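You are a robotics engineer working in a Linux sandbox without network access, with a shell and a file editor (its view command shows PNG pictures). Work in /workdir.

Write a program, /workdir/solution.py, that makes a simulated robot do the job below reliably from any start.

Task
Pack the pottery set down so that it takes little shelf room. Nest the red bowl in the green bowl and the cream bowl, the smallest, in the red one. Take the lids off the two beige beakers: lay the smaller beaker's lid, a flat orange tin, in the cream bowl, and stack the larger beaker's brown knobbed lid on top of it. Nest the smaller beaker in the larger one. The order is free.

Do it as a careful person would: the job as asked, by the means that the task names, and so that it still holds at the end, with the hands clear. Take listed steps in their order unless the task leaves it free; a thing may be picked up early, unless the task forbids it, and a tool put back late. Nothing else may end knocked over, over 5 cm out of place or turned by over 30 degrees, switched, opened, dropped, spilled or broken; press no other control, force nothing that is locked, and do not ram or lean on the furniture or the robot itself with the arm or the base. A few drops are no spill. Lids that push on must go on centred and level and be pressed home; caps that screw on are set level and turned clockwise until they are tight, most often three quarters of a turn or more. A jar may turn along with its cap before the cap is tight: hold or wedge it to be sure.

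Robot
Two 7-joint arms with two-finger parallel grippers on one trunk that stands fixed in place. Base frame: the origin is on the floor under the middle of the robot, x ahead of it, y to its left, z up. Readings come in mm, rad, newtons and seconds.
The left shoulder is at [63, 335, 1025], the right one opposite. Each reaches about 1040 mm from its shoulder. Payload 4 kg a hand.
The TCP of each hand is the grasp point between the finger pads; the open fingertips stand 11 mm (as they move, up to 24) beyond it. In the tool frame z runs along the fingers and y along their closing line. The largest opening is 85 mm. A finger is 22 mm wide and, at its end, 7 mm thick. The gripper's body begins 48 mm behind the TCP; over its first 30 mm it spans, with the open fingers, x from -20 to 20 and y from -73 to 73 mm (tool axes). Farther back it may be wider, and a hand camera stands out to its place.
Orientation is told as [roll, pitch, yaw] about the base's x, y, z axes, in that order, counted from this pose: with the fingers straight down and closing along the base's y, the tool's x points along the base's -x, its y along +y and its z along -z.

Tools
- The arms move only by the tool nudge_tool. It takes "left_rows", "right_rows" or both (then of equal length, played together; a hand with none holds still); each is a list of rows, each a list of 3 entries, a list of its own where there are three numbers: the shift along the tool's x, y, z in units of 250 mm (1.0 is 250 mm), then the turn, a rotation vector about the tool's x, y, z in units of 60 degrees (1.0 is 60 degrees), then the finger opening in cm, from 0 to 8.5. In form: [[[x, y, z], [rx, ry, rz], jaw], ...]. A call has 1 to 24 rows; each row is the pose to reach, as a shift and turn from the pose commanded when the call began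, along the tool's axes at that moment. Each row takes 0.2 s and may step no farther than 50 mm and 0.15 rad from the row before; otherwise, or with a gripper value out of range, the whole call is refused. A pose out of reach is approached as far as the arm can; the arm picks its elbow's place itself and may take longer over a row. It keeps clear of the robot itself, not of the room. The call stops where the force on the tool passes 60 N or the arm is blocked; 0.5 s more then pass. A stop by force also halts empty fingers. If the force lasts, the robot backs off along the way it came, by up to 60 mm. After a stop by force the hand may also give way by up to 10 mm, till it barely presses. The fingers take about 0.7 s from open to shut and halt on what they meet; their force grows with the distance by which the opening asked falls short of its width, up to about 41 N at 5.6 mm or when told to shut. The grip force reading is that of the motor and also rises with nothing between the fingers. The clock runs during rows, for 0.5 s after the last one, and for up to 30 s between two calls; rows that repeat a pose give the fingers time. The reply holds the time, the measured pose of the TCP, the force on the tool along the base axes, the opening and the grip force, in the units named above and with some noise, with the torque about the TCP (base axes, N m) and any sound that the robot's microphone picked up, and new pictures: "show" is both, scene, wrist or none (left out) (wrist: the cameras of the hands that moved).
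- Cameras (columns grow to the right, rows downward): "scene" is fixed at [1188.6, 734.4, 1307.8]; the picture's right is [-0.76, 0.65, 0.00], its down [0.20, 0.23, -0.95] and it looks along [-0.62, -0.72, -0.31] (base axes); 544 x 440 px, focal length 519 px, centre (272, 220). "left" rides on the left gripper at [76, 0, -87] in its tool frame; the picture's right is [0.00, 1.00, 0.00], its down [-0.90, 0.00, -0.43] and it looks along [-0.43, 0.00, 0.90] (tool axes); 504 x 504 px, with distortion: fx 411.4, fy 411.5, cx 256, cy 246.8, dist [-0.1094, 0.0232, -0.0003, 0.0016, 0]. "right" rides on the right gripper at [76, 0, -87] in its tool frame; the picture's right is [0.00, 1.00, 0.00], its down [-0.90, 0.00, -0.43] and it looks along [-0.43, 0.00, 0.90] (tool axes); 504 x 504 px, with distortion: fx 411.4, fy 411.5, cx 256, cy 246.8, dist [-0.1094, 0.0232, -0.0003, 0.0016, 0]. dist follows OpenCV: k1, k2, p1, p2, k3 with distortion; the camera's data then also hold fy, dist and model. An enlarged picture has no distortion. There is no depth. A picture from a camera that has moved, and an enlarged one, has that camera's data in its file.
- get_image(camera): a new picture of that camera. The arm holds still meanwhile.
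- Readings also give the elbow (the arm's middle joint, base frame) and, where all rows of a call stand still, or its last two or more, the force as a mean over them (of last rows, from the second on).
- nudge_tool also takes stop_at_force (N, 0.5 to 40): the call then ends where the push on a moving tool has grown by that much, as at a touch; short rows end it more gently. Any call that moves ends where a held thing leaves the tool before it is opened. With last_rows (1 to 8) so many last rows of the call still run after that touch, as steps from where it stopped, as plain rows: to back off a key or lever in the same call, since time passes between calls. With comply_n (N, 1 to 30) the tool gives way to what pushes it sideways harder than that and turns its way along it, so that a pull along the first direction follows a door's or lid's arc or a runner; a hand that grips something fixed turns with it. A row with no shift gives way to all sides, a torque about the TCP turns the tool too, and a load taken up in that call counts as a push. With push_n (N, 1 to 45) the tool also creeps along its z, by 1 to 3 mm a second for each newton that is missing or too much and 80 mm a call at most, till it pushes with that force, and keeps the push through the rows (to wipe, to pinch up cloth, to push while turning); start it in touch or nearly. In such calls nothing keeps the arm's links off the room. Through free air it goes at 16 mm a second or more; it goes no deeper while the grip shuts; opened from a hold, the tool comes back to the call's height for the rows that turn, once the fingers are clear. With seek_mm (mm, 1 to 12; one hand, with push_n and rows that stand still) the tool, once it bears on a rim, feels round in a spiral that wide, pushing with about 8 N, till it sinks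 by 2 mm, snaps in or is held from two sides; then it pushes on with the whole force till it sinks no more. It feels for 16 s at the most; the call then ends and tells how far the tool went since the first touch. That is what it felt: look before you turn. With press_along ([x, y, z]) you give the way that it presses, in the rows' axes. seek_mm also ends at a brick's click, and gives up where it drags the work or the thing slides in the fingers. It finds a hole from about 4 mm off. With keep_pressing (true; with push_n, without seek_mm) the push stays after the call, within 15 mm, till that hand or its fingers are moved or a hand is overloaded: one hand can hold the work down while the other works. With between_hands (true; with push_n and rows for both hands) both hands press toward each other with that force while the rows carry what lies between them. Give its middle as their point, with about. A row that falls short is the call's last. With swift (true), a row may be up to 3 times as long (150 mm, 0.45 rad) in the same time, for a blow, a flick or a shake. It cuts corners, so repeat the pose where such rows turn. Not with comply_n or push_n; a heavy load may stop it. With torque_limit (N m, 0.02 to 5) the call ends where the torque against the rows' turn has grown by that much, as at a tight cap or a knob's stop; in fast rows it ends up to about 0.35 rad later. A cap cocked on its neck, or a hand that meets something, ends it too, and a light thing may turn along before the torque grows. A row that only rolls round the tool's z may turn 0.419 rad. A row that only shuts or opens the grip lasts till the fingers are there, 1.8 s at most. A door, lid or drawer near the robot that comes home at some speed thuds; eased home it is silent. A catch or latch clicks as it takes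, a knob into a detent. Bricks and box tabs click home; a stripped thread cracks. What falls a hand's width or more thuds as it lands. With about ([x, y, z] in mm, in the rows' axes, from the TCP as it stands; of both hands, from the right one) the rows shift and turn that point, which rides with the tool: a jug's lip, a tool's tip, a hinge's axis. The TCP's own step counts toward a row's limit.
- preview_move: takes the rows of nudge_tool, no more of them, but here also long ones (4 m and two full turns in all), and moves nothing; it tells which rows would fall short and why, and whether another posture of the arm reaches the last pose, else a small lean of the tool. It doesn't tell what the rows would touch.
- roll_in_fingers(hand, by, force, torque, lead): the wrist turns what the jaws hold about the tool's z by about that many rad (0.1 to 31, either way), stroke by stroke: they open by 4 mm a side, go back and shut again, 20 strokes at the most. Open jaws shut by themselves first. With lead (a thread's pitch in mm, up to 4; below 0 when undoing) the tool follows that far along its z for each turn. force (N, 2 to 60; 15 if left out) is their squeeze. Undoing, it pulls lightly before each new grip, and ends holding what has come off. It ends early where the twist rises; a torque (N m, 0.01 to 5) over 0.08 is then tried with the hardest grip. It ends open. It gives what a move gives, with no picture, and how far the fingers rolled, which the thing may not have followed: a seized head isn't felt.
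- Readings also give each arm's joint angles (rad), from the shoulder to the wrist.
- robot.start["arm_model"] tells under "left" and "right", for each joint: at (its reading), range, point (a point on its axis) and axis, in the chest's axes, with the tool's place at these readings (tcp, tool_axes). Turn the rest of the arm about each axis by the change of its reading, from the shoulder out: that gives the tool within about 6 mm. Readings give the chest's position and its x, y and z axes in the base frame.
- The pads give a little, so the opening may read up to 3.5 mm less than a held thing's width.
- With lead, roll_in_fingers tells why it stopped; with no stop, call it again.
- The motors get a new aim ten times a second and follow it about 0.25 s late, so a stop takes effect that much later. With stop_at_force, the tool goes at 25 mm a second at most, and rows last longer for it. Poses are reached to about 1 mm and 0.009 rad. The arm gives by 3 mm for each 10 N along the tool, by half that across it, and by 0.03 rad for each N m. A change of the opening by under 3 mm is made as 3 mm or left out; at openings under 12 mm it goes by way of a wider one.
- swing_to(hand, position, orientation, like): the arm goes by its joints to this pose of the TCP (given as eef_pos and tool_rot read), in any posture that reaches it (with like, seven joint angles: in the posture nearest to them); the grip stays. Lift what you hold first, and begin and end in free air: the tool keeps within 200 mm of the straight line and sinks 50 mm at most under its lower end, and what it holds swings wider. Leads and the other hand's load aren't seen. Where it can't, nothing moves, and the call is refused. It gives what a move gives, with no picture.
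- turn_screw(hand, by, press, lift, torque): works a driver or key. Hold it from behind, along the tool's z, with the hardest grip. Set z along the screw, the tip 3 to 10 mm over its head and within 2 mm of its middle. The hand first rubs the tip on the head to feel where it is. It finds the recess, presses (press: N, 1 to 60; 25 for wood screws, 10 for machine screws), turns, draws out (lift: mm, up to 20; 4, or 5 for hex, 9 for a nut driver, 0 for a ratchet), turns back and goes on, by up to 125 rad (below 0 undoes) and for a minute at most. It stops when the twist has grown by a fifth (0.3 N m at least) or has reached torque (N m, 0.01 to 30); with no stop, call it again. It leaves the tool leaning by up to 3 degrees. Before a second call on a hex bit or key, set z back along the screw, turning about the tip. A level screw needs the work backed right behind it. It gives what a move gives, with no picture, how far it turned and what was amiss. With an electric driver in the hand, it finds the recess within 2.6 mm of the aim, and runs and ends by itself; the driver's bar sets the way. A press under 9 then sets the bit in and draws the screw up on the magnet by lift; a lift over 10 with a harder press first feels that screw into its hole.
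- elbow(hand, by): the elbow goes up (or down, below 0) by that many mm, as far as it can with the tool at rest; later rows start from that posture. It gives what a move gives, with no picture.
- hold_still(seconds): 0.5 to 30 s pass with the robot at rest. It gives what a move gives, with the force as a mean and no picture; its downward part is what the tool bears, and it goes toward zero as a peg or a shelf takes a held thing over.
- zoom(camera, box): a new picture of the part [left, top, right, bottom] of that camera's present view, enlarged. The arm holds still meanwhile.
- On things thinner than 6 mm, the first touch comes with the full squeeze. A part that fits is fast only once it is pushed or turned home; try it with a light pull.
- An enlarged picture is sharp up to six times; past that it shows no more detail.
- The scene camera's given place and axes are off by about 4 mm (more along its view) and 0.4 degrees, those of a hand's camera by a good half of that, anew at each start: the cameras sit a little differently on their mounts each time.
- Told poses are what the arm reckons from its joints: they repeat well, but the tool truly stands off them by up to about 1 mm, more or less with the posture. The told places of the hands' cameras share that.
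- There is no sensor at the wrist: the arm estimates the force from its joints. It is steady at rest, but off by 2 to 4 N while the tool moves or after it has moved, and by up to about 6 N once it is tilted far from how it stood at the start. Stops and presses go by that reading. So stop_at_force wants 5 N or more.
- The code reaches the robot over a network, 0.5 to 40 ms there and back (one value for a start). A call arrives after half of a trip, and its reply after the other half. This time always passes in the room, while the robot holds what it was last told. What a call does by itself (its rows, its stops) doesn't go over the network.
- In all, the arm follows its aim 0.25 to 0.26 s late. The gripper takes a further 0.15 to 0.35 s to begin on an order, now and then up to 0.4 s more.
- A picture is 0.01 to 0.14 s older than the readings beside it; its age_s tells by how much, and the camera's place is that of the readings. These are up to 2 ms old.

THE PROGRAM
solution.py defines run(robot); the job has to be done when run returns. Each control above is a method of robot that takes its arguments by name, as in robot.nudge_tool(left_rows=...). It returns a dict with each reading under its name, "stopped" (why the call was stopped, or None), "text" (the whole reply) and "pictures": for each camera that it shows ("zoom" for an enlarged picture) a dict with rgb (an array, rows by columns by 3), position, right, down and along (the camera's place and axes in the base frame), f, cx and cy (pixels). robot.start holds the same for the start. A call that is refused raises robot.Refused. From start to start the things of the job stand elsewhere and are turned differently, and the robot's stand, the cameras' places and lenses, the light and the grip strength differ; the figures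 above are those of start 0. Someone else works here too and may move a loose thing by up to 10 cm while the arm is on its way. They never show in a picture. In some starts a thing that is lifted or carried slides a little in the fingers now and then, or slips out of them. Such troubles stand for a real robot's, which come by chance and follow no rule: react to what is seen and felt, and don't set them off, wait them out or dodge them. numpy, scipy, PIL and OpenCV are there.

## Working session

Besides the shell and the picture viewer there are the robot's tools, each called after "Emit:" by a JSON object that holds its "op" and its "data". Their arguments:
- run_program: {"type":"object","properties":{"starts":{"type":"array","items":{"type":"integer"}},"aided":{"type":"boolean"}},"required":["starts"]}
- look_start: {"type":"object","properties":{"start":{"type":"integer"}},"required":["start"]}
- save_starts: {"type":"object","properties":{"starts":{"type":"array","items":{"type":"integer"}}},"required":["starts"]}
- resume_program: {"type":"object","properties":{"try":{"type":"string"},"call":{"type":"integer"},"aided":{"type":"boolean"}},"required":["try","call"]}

Start 0 reads:
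time_s: 0.0
left_eef_pos: [347.2, 145.2, 1219.0]
left_tool_rot: [0.0, 0.0, 0.0]
left_force: [0.0, 0.0, 0.0]
left_wrist_torque: [0.0, 0.0, 0.0]
left_grip_width: 85.2
left_grasp_force: 0.0
left_joint angles: [0.546, 0.093, -0.024, 1.206, 0.002, 1.843, 2.571]
left_elbow: [96.1, 313.9, 1444.1]
right_eef_pos: [339.7, -161.4, 1182.0]
right_tool_rot: [0.0, 0.0, 0.0]
right_force: [0.0, 0.0, 0.0]
right_wrist_torque: [0.0, 0.0, 0.0]
right_grip_width: 85.2
right_grasp_force: 0.1
right_joint angles: [0.545, 0.037, 0.005, 1.386, 0.0, 1.717, 2.602]
right_elbow: [76.0, -326.0, 1445.1]
chest position: [-0.1, -0.0, 1024.9]
chest axes: [[1.0, -0.0002, 0.0], [0.0002, 1.0, 0.0], [0.0, 0.0, 1.0]]
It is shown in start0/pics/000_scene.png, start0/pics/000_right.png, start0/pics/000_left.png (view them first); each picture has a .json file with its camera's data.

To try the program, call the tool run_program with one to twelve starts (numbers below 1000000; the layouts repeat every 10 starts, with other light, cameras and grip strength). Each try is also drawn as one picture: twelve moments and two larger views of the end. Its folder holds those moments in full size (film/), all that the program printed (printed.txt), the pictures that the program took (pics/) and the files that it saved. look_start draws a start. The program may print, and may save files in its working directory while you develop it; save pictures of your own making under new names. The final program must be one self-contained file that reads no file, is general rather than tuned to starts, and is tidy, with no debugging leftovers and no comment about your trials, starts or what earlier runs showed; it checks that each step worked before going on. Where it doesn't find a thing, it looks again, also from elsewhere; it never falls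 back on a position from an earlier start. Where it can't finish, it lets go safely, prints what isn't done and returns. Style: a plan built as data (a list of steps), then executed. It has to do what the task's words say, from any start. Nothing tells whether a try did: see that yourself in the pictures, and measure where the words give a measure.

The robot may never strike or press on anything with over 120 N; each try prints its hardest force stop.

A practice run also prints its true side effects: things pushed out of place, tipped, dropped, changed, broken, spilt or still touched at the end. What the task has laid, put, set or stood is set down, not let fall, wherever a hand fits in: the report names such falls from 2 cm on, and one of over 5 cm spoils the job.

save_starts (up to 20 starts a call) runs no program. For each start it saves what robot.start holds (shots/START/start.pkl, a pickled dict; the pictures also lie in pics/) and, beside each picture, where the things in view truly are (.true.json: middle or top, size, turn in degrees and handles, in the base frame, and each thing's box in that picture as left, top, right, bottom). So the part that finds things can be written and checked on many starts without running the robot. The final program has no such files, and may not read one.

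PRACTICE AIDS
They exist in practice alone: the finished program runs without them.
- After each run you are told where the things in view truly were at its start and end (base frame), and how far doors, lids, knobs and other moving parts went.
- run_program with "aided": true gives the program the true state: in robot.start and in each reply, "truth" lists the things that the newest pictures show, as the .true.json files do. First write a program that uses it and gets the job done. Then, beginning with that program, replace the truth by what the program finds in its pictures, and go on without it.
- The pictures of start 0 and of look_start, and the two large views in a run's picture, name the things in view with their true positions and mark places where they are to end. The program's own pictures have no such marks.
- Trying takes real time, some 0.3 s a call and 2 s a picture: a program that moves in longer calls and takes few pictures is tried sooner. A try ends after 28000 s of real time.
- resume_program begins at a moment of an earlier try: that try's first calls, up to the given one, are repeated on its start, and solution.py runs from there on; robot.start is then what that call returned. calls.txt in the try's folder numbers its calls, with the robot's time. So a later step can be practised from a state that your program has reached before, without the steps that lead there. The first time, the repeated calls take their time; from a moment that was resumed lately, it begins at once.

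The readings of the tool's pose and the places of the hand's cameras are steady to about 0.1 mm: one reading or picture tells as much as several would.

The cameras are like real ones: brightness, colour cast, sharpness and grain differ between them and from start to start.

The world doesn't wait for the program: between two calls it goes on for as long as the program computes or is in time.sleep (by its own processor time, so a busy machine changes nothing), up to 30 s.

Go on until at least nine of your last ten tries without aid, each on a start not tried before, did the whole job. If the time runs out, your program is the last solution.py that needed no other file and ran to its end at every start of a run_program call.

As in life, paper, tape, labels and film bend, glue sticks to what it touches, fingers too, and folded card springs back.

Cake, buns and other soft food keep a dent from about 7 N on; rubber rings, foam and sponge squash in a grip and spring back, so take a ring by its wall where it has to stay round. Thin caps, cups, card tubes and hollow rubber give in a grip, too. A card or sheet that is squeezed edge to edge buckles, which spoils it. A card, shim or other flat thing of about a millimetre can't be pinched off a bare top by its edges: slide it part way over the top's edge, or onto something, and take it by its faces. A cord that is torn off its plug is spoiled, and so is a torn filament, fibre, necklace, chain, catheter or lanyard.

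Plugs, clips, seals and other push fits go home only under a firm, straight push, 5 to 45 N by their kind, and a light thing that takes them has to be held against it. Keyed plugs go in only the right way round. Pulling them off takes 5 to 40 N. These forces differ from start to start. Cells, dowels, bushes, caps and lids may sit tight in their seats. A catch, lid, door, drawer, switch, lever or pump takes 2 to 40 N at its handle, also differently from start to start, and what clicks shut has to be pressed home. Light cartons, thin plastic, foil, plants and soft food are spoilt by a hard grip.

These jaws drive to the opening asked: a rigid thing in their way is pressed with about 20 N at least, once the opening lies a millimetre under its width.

```bash
cd /workdir; ls -laR . | head -50; cat start0/pics/*.json; nproc; free -g; python3 -c "import sys, numpy, scipy, cv2, PIL; print(sys.version, numpy.__version__, scipy.__version__, cv2.__version__, PIL.__version__)"
```

```text
.:
total 16
drwxr-xr-x  4 agent agent 4096 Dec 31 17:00 .
drwxr-xr-x 22 root  root  4096 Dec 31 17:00 ..
drwxr-xr-x  2 agent agent 4096 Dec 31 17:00 pics
drwxr-xr-x  3 agent agent 4096 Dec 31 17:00 start0

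./pics:
total 8
drwxr-xr-x 2 agent agent 4096 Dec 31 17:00 .
drwxr-xr-x 4 agent agent 4096 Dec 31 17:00 ..

./start0:
total 12
drwxr-xr-x 3 agent agent 4096 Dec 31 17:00 .
drwxr-xr-x 4 agent agent 4096 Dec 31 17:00 ..
drwxr-xr-x 2 agent agent 4096 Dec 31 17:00 pics

./start0/pics:
total 1092
drwxr-xr-x 2 agent agent   4096 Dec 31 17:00 .
drwxr-xr-x 3 agent agent   4096 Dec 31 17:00 ..
-rw-r--r-- 1 agent agent    273 Jan  1  1970 000_left.json
-rw-r--r-- 1 agent agent 362774 Jan  1  1970 000_left.png
-rw-r--r-- 1 agent agent    273 Jan  1  1970 000_right.json
-rw-r--r-- 1 agent agent 328518 Jan  1  1970 000_right.png
-rw-r--r-- 1 agent agent    196 Jan  1  1970 000_scene.json
-rw-r--r-- 1 agent agent 399413 Jan  1  1970 000_scene.png
{"position": [271.5, 145.1, 1305.7], "right": [0.0007, 1.0, 0.0002], "down": [0.9021, -0.0007, 0.4316], "along": [0.4316, -0.0001, -0.9021], "f": 411.4, "cx": 256.0, "cy": 246.8, "fy": 411.5, "dist": [-0.1094, 0.0232, -0.0003, 0.0016, 0], "model": "radial", "age_s": 0.043}{"position": [264.8, -161.1, 1268.1], "right": [0.0009, 1.0, 0.0002], "down": [0.9022, -0.001, 0.4313], "along": [0.4313, -0.0002, -0.9022], "f": 411.4, "cx": 256.0, "cy": 246.8, "fy": 411.5, "dist": [-0.1094, 0.0232, -0.0003, 0.0016, 0], "model": "radial", "age_s": 0.024}{"position": [1188.6, 734.4, 1307.8], "right": [-0.7567, 0.6537, 0.0], "down": [0.1996, 0.231, -0.9523], "along": [-0.6225, -0.7206, -0.3053], "f": 518.8, "cx": 272.0, "cy": 220.0, "age_s": 0.022}2
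               total        used        free      shared  buff/cache   available
Mem:               3           0           3           0           0           3
Swap:              0           0           0
3.13.15 (main, Aug  5 2026, 12:25:43) [GCC 15.3.0] 2.3.5 1.16.1 4.12.0 12.3.0
```

View /workdir/start0/pics/000_scene.png

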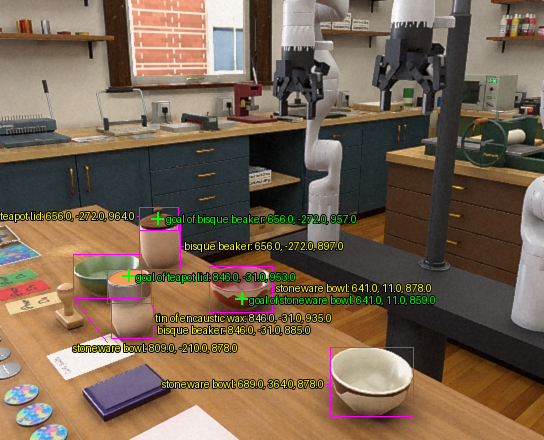

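View /workdir/start0/pics/000_right.png

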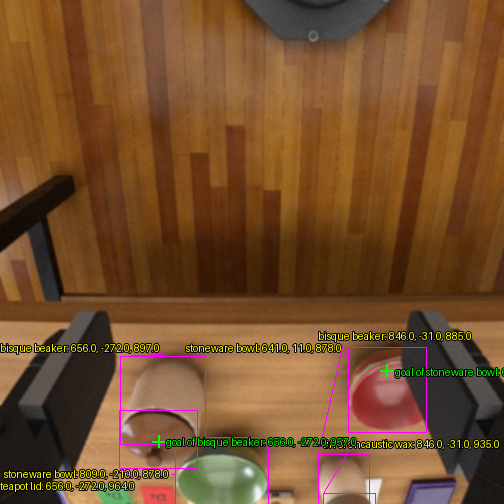

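View /workdir/start0/pics/000_left.png

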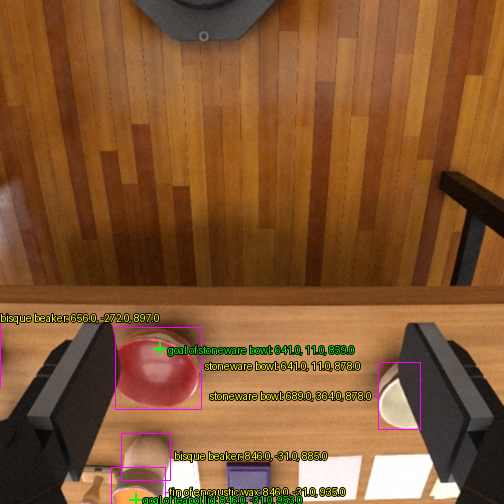

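Emit:
{"op": "save_starts", "data": {"starts": [0,1,2,3,4,5,6,7,8,9,10,11,12,13,14,15,16,17,18,19]}}

```text
shots/0: start.pkl, pics/000_scene.true.json, pics/000_right.true.json, pics/000_left.true.json
shots/1: start.pkl, pics/000_scene.true.json, pics/000_right.true.json, pics/000_left.true.json
shots/2: start.pkl, pics/000_scene.true.json, pics/000_right.true.json, pics/000_left.true.json
shots/3: start.pkl, pics/000_scene.true.json, pics/000_right.true.json, pics/000_left.true.json
shots/4: start.pkl, pics/000_scene.true.json, pics/000_right.true.json, pics/000_left.true.json
shots/5: start.pkl, pics/000_scene.true.json, pics/000_right.true.json, pics/000_left.true.json
shots/6: start.pkl, pics/000_scene.true.json, pics/000_right.true.json, pics/000_left.true.json
shots/7: start.pkl, pics/000_scene.true.json, pics/000_right.true.json, pics/000_left.true.json
shots/8: start.pkl, pics/000_scene.true.json, pics/000_right.true.json, pics/000_left.true.json
shots/9: start.pkl, pics/000_scene.true.json, pics/000_right.true.json, pics/000_left.true.json
shots/10: start.pkl, pics/000_scene.true.json, pics/000_right.true.json, pics/000_left.true.json
shots/11: start.pkl, pics/000_scene.true.json, pics/000_right.true.json, pics/000_left.true.json
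shots/12: start.pkl, pics/000_scene.true.json, pics/000_right.true.json, pics/000_left.true.json
shots/13: start.pkl, pics/000_scene.true.json, pics/000_right.true.json, pics/000_left.true.json
shots/14: start.pkl, pics/000_scene.true.json, pics/000_right.true.json, pics/000_left.true.json
shots/15: start.pkl, pics/000_scene.true.json, pics/000_right.true.json, pics/000_left.true.json
shots/16: start.pkl, pics/000_scene.true.json, pics/000_right.true.json, pics/000_left.true.json
shots/17: start.pkl, pics/000_scene.true.json, pics/000_right.true.json, pics/000_left.true.json
shots/18: start.pkl, pics/000_scene.true.json, pics/000_right.true.json, pics/000_left.true.json
shots/19: start.pkl, pics/000_scene.true.json, pics/000_right.true.json, pics/000_left.true.json
```

```bash
cd /workdir; ls -la shots/0 shots/0/pics; cat shots/0/pics/000_scene.true.json; python3 -c "
import pickle
s=pickle.load(open('shots/0/start.pkl','rb'))
for k,v in s.items():
    if k=='pictures':
        for c,p in v.items(): print(c,{a:(b if a!='rgb' else b.shape) for a,b in p.items()})
    else: print(k,repr(v))
"
```

```text
shots/0:
total 2208
drwxr-xr-x  3 agent agent    4096 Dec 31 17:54 .
drwxr-xr-x 22 agent agent    4096 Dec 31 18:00 ..
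drwxr-xr-x  2 agent agent    4096 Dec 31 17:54 pics
-rw-r--r--  1 agent agent 2247023 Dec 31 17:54 start.pkl

shots/0/pics:
total 1128
drwxr-xr-x 2 agent agent   4096 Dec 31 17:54 .
drwxr-xr-x 3 agent agent   4096 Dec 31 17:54 ..
-rw-r--r-- 1 agent agent    273 Jan  1  1970 000_left.json
-rw-r--r-- 1 agent agent 376664 Jan  1  1970 000_left.png
-rw-r--r-- 1 agent agent   1221 Jan  1  1970 000_left.true.json
-rw-r--r-- 1 agent agent    273 Jan  1  1970 000_right.json
-rw-r--r-- 1 agent agent 338389 Jan  1  1970 000_right.png
-rw-r--r-- 1 agent agent   1252 Jan  1  1970 000_right.true.json
-rw-r--r-- 1 agent agent    196 Jan  1  1970 000_scene.json
-rw-r--r-- 1 agent agent 402468 Jan  1  1970 000_scene.png
-rw-r--r-- 1 agent agent   1280 Jan  1  1970 000_scene.true.json
{"time_s": 0.0, "things": [{"name": "stoneware bowl", "centre": [641.0, 11.0, 878.0], "size": [120.0, 120.0, 56.0], "yaw": 156.0, "tilt": 0, "foot_top_z": [850.0, 906.0], "box": [209, 266, 272, 312]}, {"name": "stoneware bowl", "centre": [809.0, -210.0, 878.0], "size": [130.0, 130.0, 56.0], "yaw": -13.0, "tilt": 0, "foot_top_z": [850.0, 906.0], "box": [73, 254, 141, 298]}, {"name": "stoneware bowl", "centre": [689.0, 364.0, 878.0], "size": [110.0, 110.0, 56.0], "yaw": 147.0, "tilt": 0, "foot_top_z": [850.0, 906.0], "box": [330, 347, 413, 416]}, {"name": "tin of encaustic wax", "centre": [846.0, -31.0, 935.0], "size": [70.0, 70.0, 30.0], "yaw": 38.0, "tilt": 0, "foot_top_z": [920.0, 950.0], "box": [107, 269, 151, 303]}, {"name": "teapot lid", "centre": [656.0, -272.0, 964.0], "size": [86.0, 86.0, 40.0], "yaw": -64.0, "tilt": 0, "foot_top_z": [944.0, 984.0], "handles": [[656.0, -272.0, 980.0]], "box": [139, 207, 178, 230]}, {"name": "bisque beaker", "centre": [846.0, -31.0, 885.0], "size": [72.0, 62.0, 70.0],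 "yaw": 38.0, "tilt": 0, "foot_top_z": [850.0, 920.0], "box": [111, 297, 153, 338]}, {"name": "bisque beaker", "centre": [656.0, -272.0, 897.0], "size": [89.0, 77.0, 94.0], "yaw": -64.0, "tilt": 0, "foot_top_z": [850.0, 944.0], "box": [139, 223, 180, 269]}]}stopped None
text 'time_s: 0.0\nleft_eef_pos: [347.2, 145.2, 1219.0]\nleft_tool_rot: [0.0, 0.0, 0.0]\nleft_force: [0.0, 0.0, 0.0]\nleft_wrist_torque: [0.0, 0.0, 0.0]\nleft_grip_width: 85.2\nleft_grasp_force: 0.0\nleft_joint angles: [0.546, 0.093, -0.024, 1.206, 0.002, 1.843, 2.571]\nleft_elbow: [96.1, 313.9, 1444.1]\nright_eef_pos: [339.7, -161.4, 1182.0]\nright_tool_rot: [0.0, 0.0, 0.0]\nright_force: [0.0, 0.0, 0.0]\nright_wrist_torque: [0.0, 0.0, 0.0]\nright_grip_width: 85.2\nright_grasp_force: 0.1\nright_joint angles: [0.545, 0.037, 0.005, 1.386, 0.0, 1.717, 2.602]\nright_elbow: [76.0, -326.0, 1445.1]\nchest position: [-0.1, -0.0, 1024.9]\nchest axes: [[1.0, -0.0002, 0.0], [0.0002, 1.0, 0.0], [0.0, 0.0, 1.0]]'
time_s 0.0
left_eef_pos [347.2, 145.2, 1219.0]
left_tool_rot [0.0, 0.0, 0.0]
left_force [0.0, 0.0, 0.0]
left_wrist_torque [0.0, 0.0, 0.0]
left_grip_width 85.2
left_grasp_force 0.0
left_joint angles [0.546, 0.093, -0.024, 1.206, 0.002, 1.843, 2.571]
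left_elbow [96.1, 313.9, 1444.1]
right_eef_pos [339.7, -161.4, 1182.0]
right_tool_rot [0.0, 0.0, 0.0]
right_force [0.0, 0.0, 0.0]
right_wrist_torque [0.0, 0.0, 0.0]
right_grip_width 85.2
right_grasp_force 0.1
right_joint angles [0.545, 0.037, 0.005, 1.386, 0.0, 1.717, 2.602]
right_elbow [76.0, -326.0, 1445.1]
chest position [-0.1, -0.0, 1024.9]
chest axes [[1.0, -0.0002, 0.0], [0.0002, 1.0, 0.0], [0.0, 0.0, 1.0]]
scene {'position': array([1188.6,  734.4, 1307.8]), 'right': array([-0.7567,  0.6537,  0.    ]), 'down': array([ 0.1996,  0.231 , -0.9523]), 'along': array([-0.6225, -0.7206, -0.3053]), 'f': 518.8, 'cx': 272.0, 'cy': 220.0, 'age_s': 0.022, 'rgb': (440, 544, 3)}
right {'position': array([ 264.8, -161.1, 1268.1]), 'right': array([9.e-04, 1.e+00, 2.e-04]), 'down': array([ 0.9022, -0.001 ,  0.4313]), 'along': array([ 4.313e-01, -2.000e-04, -9.022e-01]), 'f': 411.4, 'cx': 256.0, 'cy': 246.8, 'fy': 411.5, 'dist': array([-0.1094,  0.0232, -0.0003,  0.0016,  0.    ]), 'model': 'radial', 'age_s': 0.024, 'rgb': (504, 504, 3)}
left {'position': array([ 271.5,  145.1, 1305.7]), 'right': array([7.e-04, 1.e+00, 2.e-04]), 'down': array([ 9.021e-01, -7.000e-04,  4.316e-01]), 'along': array([ 4.316e-01, -1.000e-04, -9.021e-01]), 'f': 411.4, 'cx': 256.0, 'cy': 246.8, 'fy': 411.5, 'dist': array([-0.1094,  0.0232, -0.0003,  0.0016,  0.    ]), 'model': 'radial', 'age_s': 0.043, 'rgb': (504, 504, 3)}
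arm_model {'left': {'at': [0.54681, 0.09268, -0.02496, 1.20532, 0.00262, 1.84307, 2.57122], 'range': [[-3.05433, 3.05433], [-2.19911, 2.19911], [-3.05433, 3.05433], [0.03491, 2.53073], [-3.05433, 3.05433], [-2.04204, 2.04204], [-3.05433, 3.05433]], 'point': [[60.0, 330.0, -128.4], [62.8, 334.6, 0.0], [82.7, 329.9, 209.5], [95.9, 314.4, 419.0], [261.3, 200.6, 475.2], [347.1, 145.3, 503.7], [347.1, 145.2, 336.2]], 'axis': [[0.0, 0.0, -1.0], [0.52, 0.8542, 0.0], [0.079, -0.0481, 0.9957], [0.541, 0.841, -0.0023], [0.8103, -0.5205, 0.2695], [0.5404, 0.8414, 0.0002], [0.0005, -0.0001, -1.0]], 'slides': [False, False, False, False, False, False, False], 'tcp': [347.1, 145.1, 194.2], 'tool_axes': [[-1.0, 0.0005, -0.0005], [0.0005, 1.0, -0.0001], [0.0005, -0.0001, -1.0]]}, 'right': {'at': [0.54454, 0.03735, 0.00576, 1.38632, 0.00017, 1.71775, 2.60246], 'range': [[-3.05433, 3.05433], [-2.19911, 2.19911], [-3.05433, 3.05433], [0.03491, 2.53073], [-3.05433, 3.05433], [-2.04204, 2.04204], [-3.05433, 3.05433]], 'point': [[60.0, -330.0, -128.4], [62.8, -334.6, 0.0], [72.8, -336.0, 210.2], [76.3, -326.4, 420.5], [250.0, -215.2, 451.0], [339.8, -161.2, 466.5], [339.8, -161.1, 299.1]], 'axis': [[0.0, 0.0, 1.0], [-0.518, 0.8554, 0.0], [-0.032, -0.0194, -0.9993], [-0.5131, 0.8583, -0.0002], [-0.8491, -0.5076, -0.1466], [-0.513, 0.8584, -0.0004], [-0.0004, 0.0003, 1.0]], 'slides': [False, False, False, False, False, False, False], 'tcp': [339.9, -161.2, 157.0], 'tool_axes': [[-1.0, 0.0004, -0.0004], [0.0004, 1.0, -0.0003], [0.0004, -0.0003, -1.0]]}}
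```

```bash
cd /workdir; python3 -c "
import pickle, json
import numpy as np
from PIL import Image
for i in range(20):
    s=pickle.load(open(f'shots/{i}/start.pkl','rb'))
    print('---',i,s['left_eef_pos'],s['right_eef_pos'],s['left_tool_rot'],s['chest position'], s['pictures']['scene']['position'], s['pictures']['scene']['along'], s['pictures']['scene']['f'],s['pictures']['left']['f'],s['pictures']['left']['rgb'].shape, s['pictures']['scene']['rgb'].shape)
    th={}
    for c in ['scene','left','right']:
        for t in json.load(open(f'shots/{i}/pics/000_{c}.true.json'))['things']:
            th[(t['name'],tuple(t['size']))]=t
    for k in sorted(th): t=th[k]; print('   ',t['name'],t['centre'],t['size'],t['yaw'],t['foot_top_z'],t.get('handles'))
for b in range(2):
    im=Image.new('RGB',(544*4,440*3))
    for i in range(10):
        im.paste(Image.open(f'shots/{i+10*b}/pics/000_scene.png'),(544*(i%4),440*(i//4)))
    im.save(f'/tmp/m{b}.png')
"
```

```text
--- 0 [347.2, 145.2, 1219.0] [339.7, -161.4, 1182.0] [0.0, 0.0, 0.0] [-0.1, -0.0, 1024.9] [1188.6  734.4 1307.8] [-0.6225 -0.7206 -0.3053] 518.8 411.4 (504, 504, 3) (440, 544, 3)
    bisque beaker [846.0, -31.0, 885.0] [72.0, 62.0, 70.0] 38.0 [850.0, 920.0] None
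    bisque beaker [656.0, -272.0, 897.0] [89.0, 77.0, 94.0] -64.0 [850.0, 944.0] None
    stoneware bowl [689.0, 364.0, 878.0] [110.0, 110.0, 56.0] 147.0 [850.0, 906.0] None
    stoneware bowl [641.0, 11.0, 878.0] [120.0, 120.0, 56.0] 156.0 [850.0, 906.0] None
    stoneware bowl [809.0, -210.0, 878.0] [130.0, 130.0, 56.0] -13.0 [850.0, 906.0] None
    teapot lid [656.0, -272.0, 964.0] [86.0, 86.0, 40.0] -64.0 [944.0, 984.0] [[656.0, -272.0, 980.0]]
    tin of encaustic wax [846.0, -31.0, 935.0] [70.0, 70.0, 30.0] 38.0 [920.0, 950.0] None
--- 1 [370.8, 272.0, 1202.6] [368.6, -76.3, 1134.9] [0.0, 0.0, 0.0] [0.1, -0.1, 1024.8] [ 820.5 -709.5 1433.3] [-0.2342  0.8253 -0.5139] 495.0 411.4 (504, 504, 3) (440, 544, 3)
    bisque beaker [861.0, 103.0, 885.0] [72.0, 62.0, 70.0] -103.0 [850.0, 920.0] None
    bisque beaker [805.0, -236.0, 897.0] [89.0, 77.0, 94.0] -94.0 [850.0, 944.0] None
    stoneware bowl [787.0, 482.0, 878.0] [110.0, 110.0, 56.0] 137.0 [850.0, 906.0] None
    stoneware bowl [678.0, 171.0, 878.0] [120.0, 120.0, 56.0] -109.0 [850.0, 906.0] None
    stoneware bowl [799.0, -67.0, 878.0] [130.0, 130.0, 56.0] 66.0 [850.0, 906.0] None
    teapot lid [805.0, -236.0, 964.0] [86.0, 86.0, 40.0] -94.0 [944.0, 984.0] [[805.0, -236.0, 980.0]]
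    tin of encaustic wax [861.0, 103.0, 935.0] [70.0, 70.0, 30.0] -103.0 [920.0, 950.0] None
--- 2 [347.3, 143.4, 1186.6] [366.7, -82.5, 1186.5] [-0.001, 0.0, -0.002] [-0.1, -0.0, 1024.8] [ 701.5 -859.2 1364.5] [-0.0764  0.9047 -0.4191] 573.6 411.4 (504, 504, 3) (440, 544, 3)
    bisque beaker [827.0, 78.0, 885.0] [72.0, 62.0, 70.0] 121.0 [850.0, 920.0] None
    bisque beaker [798.0, -320.0, 897.0] [89.0, 77.0, 94.0] -154.0 [850.0, 944.0] None
    stoneware bowl [625.0, 341.0, 878.0] [110.0, 110.0, 56.0] 19.0 [850.0, 906.0] None
    stoneware bowl [656.0, 128.0, 878.0] [120.0, 120.0, 56.0] 66.0 [850.0, 906.0] None
    stoneware bowl [812.0, -158.0, 878.0] [130.0, 130.0, 56.0] -6.0 [850.0, 906.0] None
    teapot lid [798.0, -320.0, 964.0] [86.0, 86.0, 40.0] -154.0 [944.0, 984.0] [[798.0, -320.0, 980.0]]
    tin of encaustic wax [827.0, 78.0, 935.0] [70.0, 70.0, 30.0] 121.0 [920.0, 950.0] None
--- 3 [389.9, 243.0, 1181.6] [455.5, -60.2, 1135.0] [-0.002, 0.0, -0.002] [0.0, 0.0, 1024.8] [1483.4  529.5 1505.3] [-0.7975 -0.3831 -0.466 ] 409.8 411.4 (504, 504, 3) (440, 544, 3)
    bisque beaker [809.0, 31.0, 885.0] [72.0, 62.0, 70.0] -158.0 [850.0, 920.0] None
    bisque beaker [764.0, -417.0, 897.0] [89.0, 77.0, 94.0] 19.0 [850.0, 944.0] None
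    stoneware bowl [714.0, 579.0, 878.0] [110.0, 110.0, 56.0] 36.0 [850.0, 906.0] None
    stoneware bowl [649.0, 222.0, 878.0] [120.0, 120.0, 56.0] 133.0 [850.0, 906.0] None
    stoneware bowl [661.0, -18.0, 878.0] [130.0, 130.0, 56.0] -126.0 [850.0, 906.0] None
    teapot lid [764.0, -417.0, 964.0] [86.0, 86.0, 40.0] 19.0 [944.0, 984.0] [[764.0, -417.0, 980.0]]
    tin of encaustic wax [809.0, 31.0, 935.0] [70.0, 70.0, 30.0] -158.0 [920.0, 950.0] None
--- 4 [312.6, 208.4, 1228.7] [353.3, -128.6, 1167.6] [-0.004, 0.002, -0.002] [0.0, 0.1, 1025.0] [1106.4  887.9 1418.8] [-0.493  -0.7402 -0.4571] 455.6 411.4 (504, 504, 3) (440, 544, 3)
    bisque beaker [884.0, -12.0, 885.0] [72.0, 62.0, 70.0] 89.0 [850.0, 920.0] None
    bisque beaker [656.0, -439.0, 897.0] [89.0, 77.0, 94.0] -71.0 [850.0, 944.0] None
    stoneware bowl [798.0, 518.0, 878.0] [110.0, 110.0, 56.0] -52.0 [850.0, 906.0] None
    stoneware bowl [791.0, 299.0, 878.0] [120.0, 120.0, 56.0] 8.0 [850.0, 906.0] None
    stoneware bowl [736.0, -68.0, 878.0] [130.0, 130.0, 56.0] -97.0 [850.0, 906.0] None
    teapot lid [656.0, -439.0, 964.0] [86.0, 86.0, 40.0] -71.0 [944.0, 984.0] [[656.0, -439.0, 980.0]]
    tin of encaustic wax [884.0, -12.0, 935.0] [70.0, 70.0, 30.0] 89.0 [920.0, 950.0] None
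--- 5 [419.7, 188.4, 1135.6] [351.5, -134.5, 1213.1] [-0.002, -0.002, 0.0] [0.2, -0.0, 1024.8] [1367.7 1085.7 1398.9] [-0.5722 -0.7668 -0.2909] 604.4 411.4 (504, 504, 3) (440, 544, 3)
    bisque beaker [950.0, 20.0, 885.0] [72.0, 62.0, 70.0] -90.0 [850.0, 920.0] None
    bisque beaker [727.0, -297.0, 897.0] [89.0, 77.0, 94.0] 163.0 [850.0, 944.0] None
    stoneware bowl [724.0, 441.0, 878.0] [110.0, 110.0, 56.0] 61.0 [850.0, 906.0] None
    stoneware bowl [777.0, 125.0, 878.0] [120.0, 120.0, 56.0] -15.0 [850.0, 906.0] None
    stoneware bowl [797.0, -77.0, 878.0] [130.0, 130.0, 56.0] 18.0 [850.0, 906.0] None
    teapot lid [727.0, -297.0, 964.0] [86.0, 86.0, 40.0] 163.0 [944.0, 984.0] [[727.0, -297.0, 980.0]]
    tin of encaustic wax [950.0, 20.0, 935.0] [70.0, 70.0, 30.0] -90.0 [920.0, 950.0] None
--- 6 [416.6, 195.4, 1135.2] [443.9, -119.8, 1135.4] [0.0, -0.001, 0.0] [-0.1, -0.0, 1024.9] [ 775.7 -744.4 1388.6] [-0.2048  0.8659 -0.4565] 573.0 411.4 (504, 504, 3) (440, 544, 3)
    bisque beaker [881.0, 73.0, 885.0] [72.0, 62.0, 70.0] 100.0 [850.0, 920.0] None
    bisque beaker [683.0, -234.0, 897.0] [89.0, 77.0, 94.0] -4.0 [850.0, 944.0] None
    stoneware bowl [836.0, 282.0, 878.0] [110.0, 110.0, 56.0] -179.0 [850.0, 906.0] None
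    stoneware bowl [715.0, 110.0, 878.0] [120.0, 120.0, 56.0] 2.0 [850.0, 906.0] None
    stoneware bowl [832.0, -76.0, 878.0] [130.0, 130.0, 56.0] 81.0 [850.0, 906.0] None
    teapot lid [683.0, -234.0, 964.0] [86.0, 86.0, 40.0] -4.0 [944.0, 984.0] [[683.0, -234.0, 980.0]]
    tin of encaustic wax [881.0, 73.0, 935.0] [70.0, 70.0, 30.0] 100.0 [920.0, 950.0] None
--- 7 [327.0, 186.2, 1220.9] [364.6, -93.1, 1198.4] [0.0, 0.0, 0.0] [0.1, -0.1, 1024.7] [   4.7 -891.2 1420.7] [ 0.5388  0.7782 -0.3225] 604.4 411.4 (504, 504, 3) (440, 544, 3)
    bisque beaker [895.0, -20.0, 885.0] [72.0, 62.0, 70.0] 19.0 [850.0, 920.0] None
    bisque beaker [678.0, -212.0, 897.0] [89.0, 77.0, 94.0] -91.0 [850.0, 944.0] None
    stoneware bowl [805.0, 525.0, 878.0] [110.0, 110.0, 56.0] 69.0 [850.0, 906.0] None
    stoneware bowl [785.0, 176.0, 878.0] [120.0, 120.0, 56.0] 132.0 [850.0, 906.0] None
    stoneware bowl [694.0, -32.0, 878.0] [130.0, 130.0, 56.0] 159.0 [850.0, 906.0] None
    teapot lid [678.0, -212.0, 964.0] [86.0, 86.0, 40.0] -91.0 [944.0, 984.0] [[678.0, -212.0, 980.0]]
    tin of encaustic wax [895.0, -20.0, 935.0] [70.0, 70.0, 30.0] 19.0 [920.0, 950.0] None
--- 8 [420.5, 186.5, 1135.5] [424.9, -174.5, 1134.8] [0.0, 0.0, 0.0] [0.2, 0.0, 1024.8] [ 752.  -846.2 1294.9] [-0.1097  0.9372 -0.331 ] 569.9 411.4 (504, 504, 3) (440, 544, 3)
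    bisque beaker [883.0, 176.0, 885.0] [72.0, 62.0, 70.0] 82.0 [850.0, 920.0] None
    bisque beaker [832.0, -299.0, 897.0] [89.0, 77.0, 94.0] 75.0 [850.0, 944.0] None
    stoneware bowl [763.0, 309.0, 878.0] [110.0, 110.0, 56.0] 166.0 [850.0, 906.0] None
    stoneware bowl [701.0, 50.0, 878.0] [120.0, 120.0, 56.0] -2.0 [850.0, 906.0] None
    stoneware bowl [827.0, -124.0, 878.0] [130.0, 130.0, 56.0] -25.0 [850.0, 906.0] None
    teapot lid [832.0, -299.0, 964.0] [86.0, 86.0, 40.0] 75.0 [944.0, 984.0] [[832.0, -299.0, 980.0]]
    tin of encaustic wax [883.0, 176.0, 935.0] [70.0, 70.0, 30.0] 82.0 [920.0, 950.0] None
--- 9 [410.9, 208.2, 1134.8] [360.9, -107.1, 1207.1] [-0.002, -0.002, 0.0] [-0.0, 0.0, 1024.9] [1350.6  484.9 1453.6] [-0.7138 -0.5164 -0.4731] 479.4 411.4 (504, 504, 3) (440, 544, 3)
    bisque beaker [850.0, -29.0, 885.0] [72.0, 62.0, 70.0] 89.0 [850.0, 920.0] None
    bisque beaker [820.0, -371.0, 897.0] [89.0, 77.0, 94.0] -140.0 [850.0, 944.0] None
    stoneware bowl [776.0, 336.0, 878.0] [110.0, 110.0, 56.0] -122.0 [850.0, 906.0] None
    stoneware bowl [653.0, 132.0, 878.0] [120.0, 120.0, 56.0] 26.0 [850.0, 906.0] None
    stoneware bowl [765.0, -187.0, 878.0] [130.0, 130.0, 56.0] 78.0 [850.0, 906.0] None
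    teapot lid [820.0, -371.0, 964.0] [86.0, 86.0, 40.0] -140.0 [944.0, 984.0] [[820.0, -371.0, 980.0]]
    tin of encaustic wax [850.0, -29.0, 935.0] [70.0, 70.0, 30.0] 89.0 [920.0, 950.0] None
--- 10 [404.1, 219.9, 1135.0] [412.0, -203.7, 1161.9] [0.0, 0.0, 0.0] [-0.0, 0.0, 1024.8] [ 943.8  891.9 1233.5] [-0.3898 -0.8864 -0.2497] 592.8 411.4 (504, 504, 3) (440, 544, 3)
    bisque beaker [846.0, -31.0, 885.0] [72.0, 62.0, 70.0] 38.0 [850.0, 920.0] None
    bisque beaker [656.0, -272.0, 897.0] [89.0, 77.0, 94.0] -64.0 [850.0, 944.0] None
    stoneware bowl [689.0, 364.0, 878.0] [110.0, 110.0, 56.0] 147.0 [850.0, 906.0] None
    stoneware bowl [641.0, 11.0, 878.0] [120.0, 120.0, 56.0] 156.0 [850.0, 906.0] None
    stoneware bowl [809.0, -210.0, 878.0] [130.0, 130.0, 56.0] -13.0 [850.0, 906.0] None
    teapot lid [656.0, -272.0, 964.0] [86.0, 86.0, 40.0] -64.0 [944.0, 984.0] [[656.0, -272.0, 980.0]]
    tin of encaustic wax [846.0, -31.0, 935.0] [70.0, 70.0, 30.0] 38.0 [920.0, 950.0] None
--- 11 [387.6, 247.2, 1184.0] [443.2, -122.3, 1135.4] [0.0, 0.0, 0.0] [-0.0, -0.0, 1024.8] [1382.4 -400.  1275.5] [-0.8075  0.5129 -0.2912] 489.1 411.4 (504, 504, 3) (440, 544, 3)
    bisque beaker [861.0, 103.0, 885.0] [72.0, 62.0, 70.0] -103.0 [850.0, 920.0] None
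    bisque beaker [805.0, -236.0, 897.0] [89.0, 77.0, 94.0] -94.0 [850.0, 944.0] None
    stoneware bowl [787.0, 482.0, 878.0] [110.0, 110.0, 56.0] 137.0 [850.0, 906.0] None
    stoneware bowl [678.0, 171.0, 878.0] [120.0, 120.0, 56.0] -109.0 [850.0, 906.0] None
    stoneware bowl [799.0, -67.0, 878.0] [130.0, 130.0, 56.0] 66.0 [850.0, 906.0] None
    teapot lid [805.0, -236.0, 964.0] [86.0, 86.0, 40.0] -94.0 [944.0, 984.0] [[805.0, -236.0, 980.0]]
    tin of encaustic wax [861.0, 103.0, 935.0] [70.0, 70.0, 30.0] -103.0 [920.0, 950.0] None
--- 12 [334.2, 172.9, 1217.0] [367.1, -85.2, 1135.0] [0.0, 0.0, 0.0] [-0.1, -0.1, 1024.8] [1167.5 -647.1 1409.8] [-0.6155  0.6227 -0.4832] 497.2 411.4 (504, 504, 3) (440, 544, 3)
    bisque beaker [827.0, 78.0, 885.0] [72.0, 62.0, 70.0] 121.0 [850.0, 920.0] None
    bisque beaker [798.0, -320.0, 897.0] [89.0, 77.0, 94.0] -153.0 [850.0, 944.0] None
    stoneware bowl [625.0, 341.0, 878.0] [110.0, 110.0, 56.0] 19.0 [850.0, 906.0] None
    stoneware bowl [656.0, 128.0, 878.0] [120.0, 120.0, 56.0] 66.0 [850.0, 906.0] None
    stoneware bowl [812.0, -158.0, 878.0] [130.0, 130.0, 56.0] -6.0 [850.0, 906.0] None
    teapot lid [798.0, -320.0, 964.0] [86.0, 86.0, 40.0] -153.0 [944.0, 984.0] [[798.0, -320.0, 980.0]]
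    tin of encaustic wax [827.0, 78.0, 935.0] [70.0, 70.0, 30.0] 121.0 [920.0, 950.0] None
--- 13 [426.8, 336.6, 1163.9] [366.4, -84.5, 1135.2] [-0.002, -0.002, 0.0] [-0.1, -0.3, 1024.7] [1393.5 -537.7 1416.6] [-0.7568  0.4797 -0.444 ] 430.6 411.4 (504, 504, 3) (440, 544, 3)
    bisque beaker [809.0, 31.0, 885.0] [72.0, 62.0, 70.0] -158.0 [850.0, 920.0] None
    bisque beaker [764.0, -417.0, 897.0] [89.0, 77.0, 94.0] 19.0 [850.0, 944.0] None
    stoneware bowl [714.0, 579.0, 878.0] [110.0, 110.0, 56.0] 36.0 [850.0, 906.0] None
    stoneware bowl [649.0, 222.0, 878.0] [120.0, 120.0, 56.0] 133.0 [850.0, 906.0] None
    stoneware bowl [661.0, -18.0, 878.0] [130.0, 130.0, 56.0] -126.0 [850.0, 906.0] None
    teapot lid [764.0, -417.0, 964.0] [86.0, 86.0, 40.0] 19.0 [944.0, 984.0] [[764.0, -417.0, 980.0]]
    tin of encaustic wax [809.0, 31.0, 935.0] [70.0, 70.0, 30.0] -158.0 [920.0, 950.0] None
--- 14 [280.8, 601.5, 1203.4] [356.7, -120.0, 1194.3] [0.0, 0.0, 0.002] [-0.0, 0.1, 1024.8] [  752.  -1019.5  1233.1] [-0.1942  0.9561 -0.2195] 583.8 411.4 (504, 504, 3) (440, 544, 3)
    bisque beaker [884.0, -12.0, 885.0] [72.0, 62.0, 70.0] 89.0 [850.0, 920.0] None
    bisque beaker [656.0, -439.0, 897.0] [89.0, 77.0, 94.0] -71.0 [850.0, 944.0] None
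    stoneware bowl [798.0, 518.0, 878.0] [110.0, 110.0, 56.0] -52.0 [850.0, 906.0] None
    stoneware bowl [791.0, 299.0, 878.0] [120.0, 120.0, 56.0] 8.0 [850.0, 906.0] None
    stoneware bowl [736.0, -68.0, 878.0] [130.0, 130.0, 56.0] -97.0 [850.0, 906.0] None
    teapot lid [656.0, -439.0, 964.0] [86.0, 86.0, 40.0] -71.0 [944.0, 984.0] [[656.0, -439.0, 980.0]]
    tin of encaustic wax [884.0, -12.0, 935.0] [70.0, 70.0, 30.0] 89.0 [920.0, 950.0] None
--- 15 [341.4, 157.4, 1177.6] [367.3, -78.5, 1171.8] [0.0, 0.0, 0.0] [-0.0, -0.1, 1024.8] [ 148.9 -653.8 1249.9] [ 0.6213  0.7447 -0.2438] 508.5 411.4 (504, 504, 3) (440, 544, 3)
    bisque beaker [950.0, 20.0, 885.0] [72.0, 62.0, 70.0] -90.0 [850.0, 920.0] None
    bisque beaker [727.0, -297.0, 897.0] [89.0, 77.0, 94.0] 163.0 [850.0, 944.0] None
    stoneware bowl [724.0, 441.0, 878.0] [110.0, 110.0, 56.0] 61.0 [850.0, 906.0] None
    stoneware bowl [777.0, 125.0, 878.0] [120.0, 120.0, 56.0] -15.0 [850.0, 906.0] None
    stoneware bowl [797.0, -77.0, 878.0] [130.0, 130.0, 56.0] 18.0 [850.0, 906.0] None
    teapot lid [727.0, -297.0, 964.0] [86.0, 86.0, 40.0] 163.0 [944.0, 984.0] [[727.0, -297.0, 980.0]]
    tin of encaustic wax [950.0, 20.0, 935.0] [70.0, 70.0, 30.0] -90.0 [920.0, 950.0] None
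--- 16 [391.0, 242.5, 1175.4] [363.4, -93.7, 1182.2] [-0.002, 0.0, 0.0] [-0.1, 0.0, 1024.8] [ 237.9 -628.1 1374.9] [ 0.5185  0.742  -0.425 ] 604.4 411.4 (504, 504, 3) (440, 544, 3)
    bisque beaker [881.0, 73.0, 885.0] [72.0, 62.0, 70.0] 100.0 [850.0, 920.0] None
    bisque beaker [683.0, -234.0, 897.0] [89.0, 77.0, 94.0] -4.0 [850.0, 944.0] None
    stoneware bowl [836.0, 282.0, 878.0] [110.0, 110.0, 56.0] -179.0 [850.0, 906.0] None
    stoneware bowl [715.0, 110.0, 878.0] [120.0, 120.0, 56.0] 2.0 [850.0, 906.0] None
    stoneware bowl [832.0, -76.0, 878.0] [130.0, 130.0, 56.0] 81.0 [850.0, 906.0] None
    teapot lid [683.0, -234.0, 964.0] [86.0, 86.0, 40.0] -4.0 [944.0, 984.0] [[683.0, -234.0, 980.0]]
    tin of encaustic wax [881.0, 73.0, 935.0] [70.0, 70.0, 30.0] 100.0 [920.0, 950.0] None
--- 17 [369.5, 274.5, 1211.1] [434.6, -150.8, 1135.2] [0.0, 0.0, 0.0] [0.0, -0.2, 1024.9] [1524.3  -13.4 1379.2] [-0.9003  0.1801 -0.3962] 459.2 411.4 (504, 504, 3) (440, 544, 3)
    bisque beaker [895.0, -20.0, 885.0] [72.0, 62.0, 70.0] 19.0 [850.0, 920.0] None
    bisque beaker [678.0, -212.0, 897.0] [89.0, 77.0, 94.0] -91.0 [850.0, 944.0] None
    stoneware bowl [805.0, 525.0, 878.0] [110.0, 110.0, 56.0] 69.0 [850.0, 906.0] None
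    stoneware bowl [785.0, 176.0, 878.0] [120.0, 120.0, 56.0] 132.0 [850.0, 906.0] None
    stoneware bowl [694.0, -32.0, 878.0] [130.0, 130.0, 56.0] 159.0 [850.0, 906.0] None
    teapot lid [678.0, -212.0, 964.0] [86.0, 86.0, 40.0] -91.0 [944.0, 984.0] [[678.0, -212.0, 980.0]]
    tin of encaustic wax [895.0, -20.0, 935.0] [70.0, 70.0, 30.0] 19.0 [920.0, 950.0] None
--- 18 [346.6, 146.0, 1196.8] [366.4, -83.1, 1172.1] [0.0, 0.0, 0.0] [0.0, 0.0, 1024.8] [ 928.4  787.8 1443.6] [-0.3371 -0.8067 -0.4853] 488.7 411.4 (504, 504, 3) (440, 544, 3)
    bisque beaker [883.0, 176.0, 885.0] [72.0, 62.0, 70.0] 82.0 [850.0, 920.0] None
    bisque beaker [832.0, -299.0, 897.0] [89.0, 77.0, 94.0] 75.0 [850.0, 944.0] None
    stoneware bowl [763.0, 309.0, 878.0] [110.0, 110.0, 56.0] 166.0 [850.0, 906.0] None
    stoneware bowl [701.0, 50.0, 878.0] [120.0, 120.0, 56.0] -2.0 [850.0, 906.0] None
    stoneware bowl [827.0, -124.0, 878.0] [130.0, 130.0, 56.0] -25.0 [850.0, 906.0] None
    teapot lid [832.0, -299.0, 964.0] [86.0, 86.0, 40.0] 75.0 [944.0, 984.0] [[832.0, -299.0, 980.0]]
    tin of encaustic wax [883.0, 176.0, 935.0] [70.0, 70.0, 30.0] 82.0 [920.0, 950.0] None
--- 19 [405.3, 217.0, 1173.0] [437.9, -138.4, 1135.3] [-0.001, -0.002, 0.0] [-0.0, 0.2, 1024.9] [1198.3  694.8 1381.4] [-0.578  -0.7102 -0.4019] 536.0 411.4 (504, 504, 3) (440, 544, 3)
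    bisque beaker [850.0, -29.0, 885.0] [72.0, 62.0, 70.0] 89.0 [850.0, 920.0] None
    bisque beaker [820.0, -371.0, 897.0] [89.0, 77.0, 94.0] -140.0 [850.0, 944.0] None
    stoneware bowl [776.0, 336.0, 878.0] [110.0, 110.0, 56.0] -122.0 [850.0, 906.0] None
    stoneware bowl [653.0, 132.0, 878.0] [120.0, 120.0, 56.0] 26.0 [850.0, 906.0] None
    stoneware bowl [765.0, -187.0, 878.0] [130.0, 130.0, 56.0] 78.0 [850.0, 906.0] None
    teapot lid [820.0, -371.0, 964.0] [86.0, 86.0, 40.0] -140.0 [944.0, 984.0] [[820.0, -371.0, 980.0]]
    tin of encaustic wax [850.0, -29.0, 935.0] [70.0, 70.0, 30.0] 89.0 [920.0, 950.0] None
```

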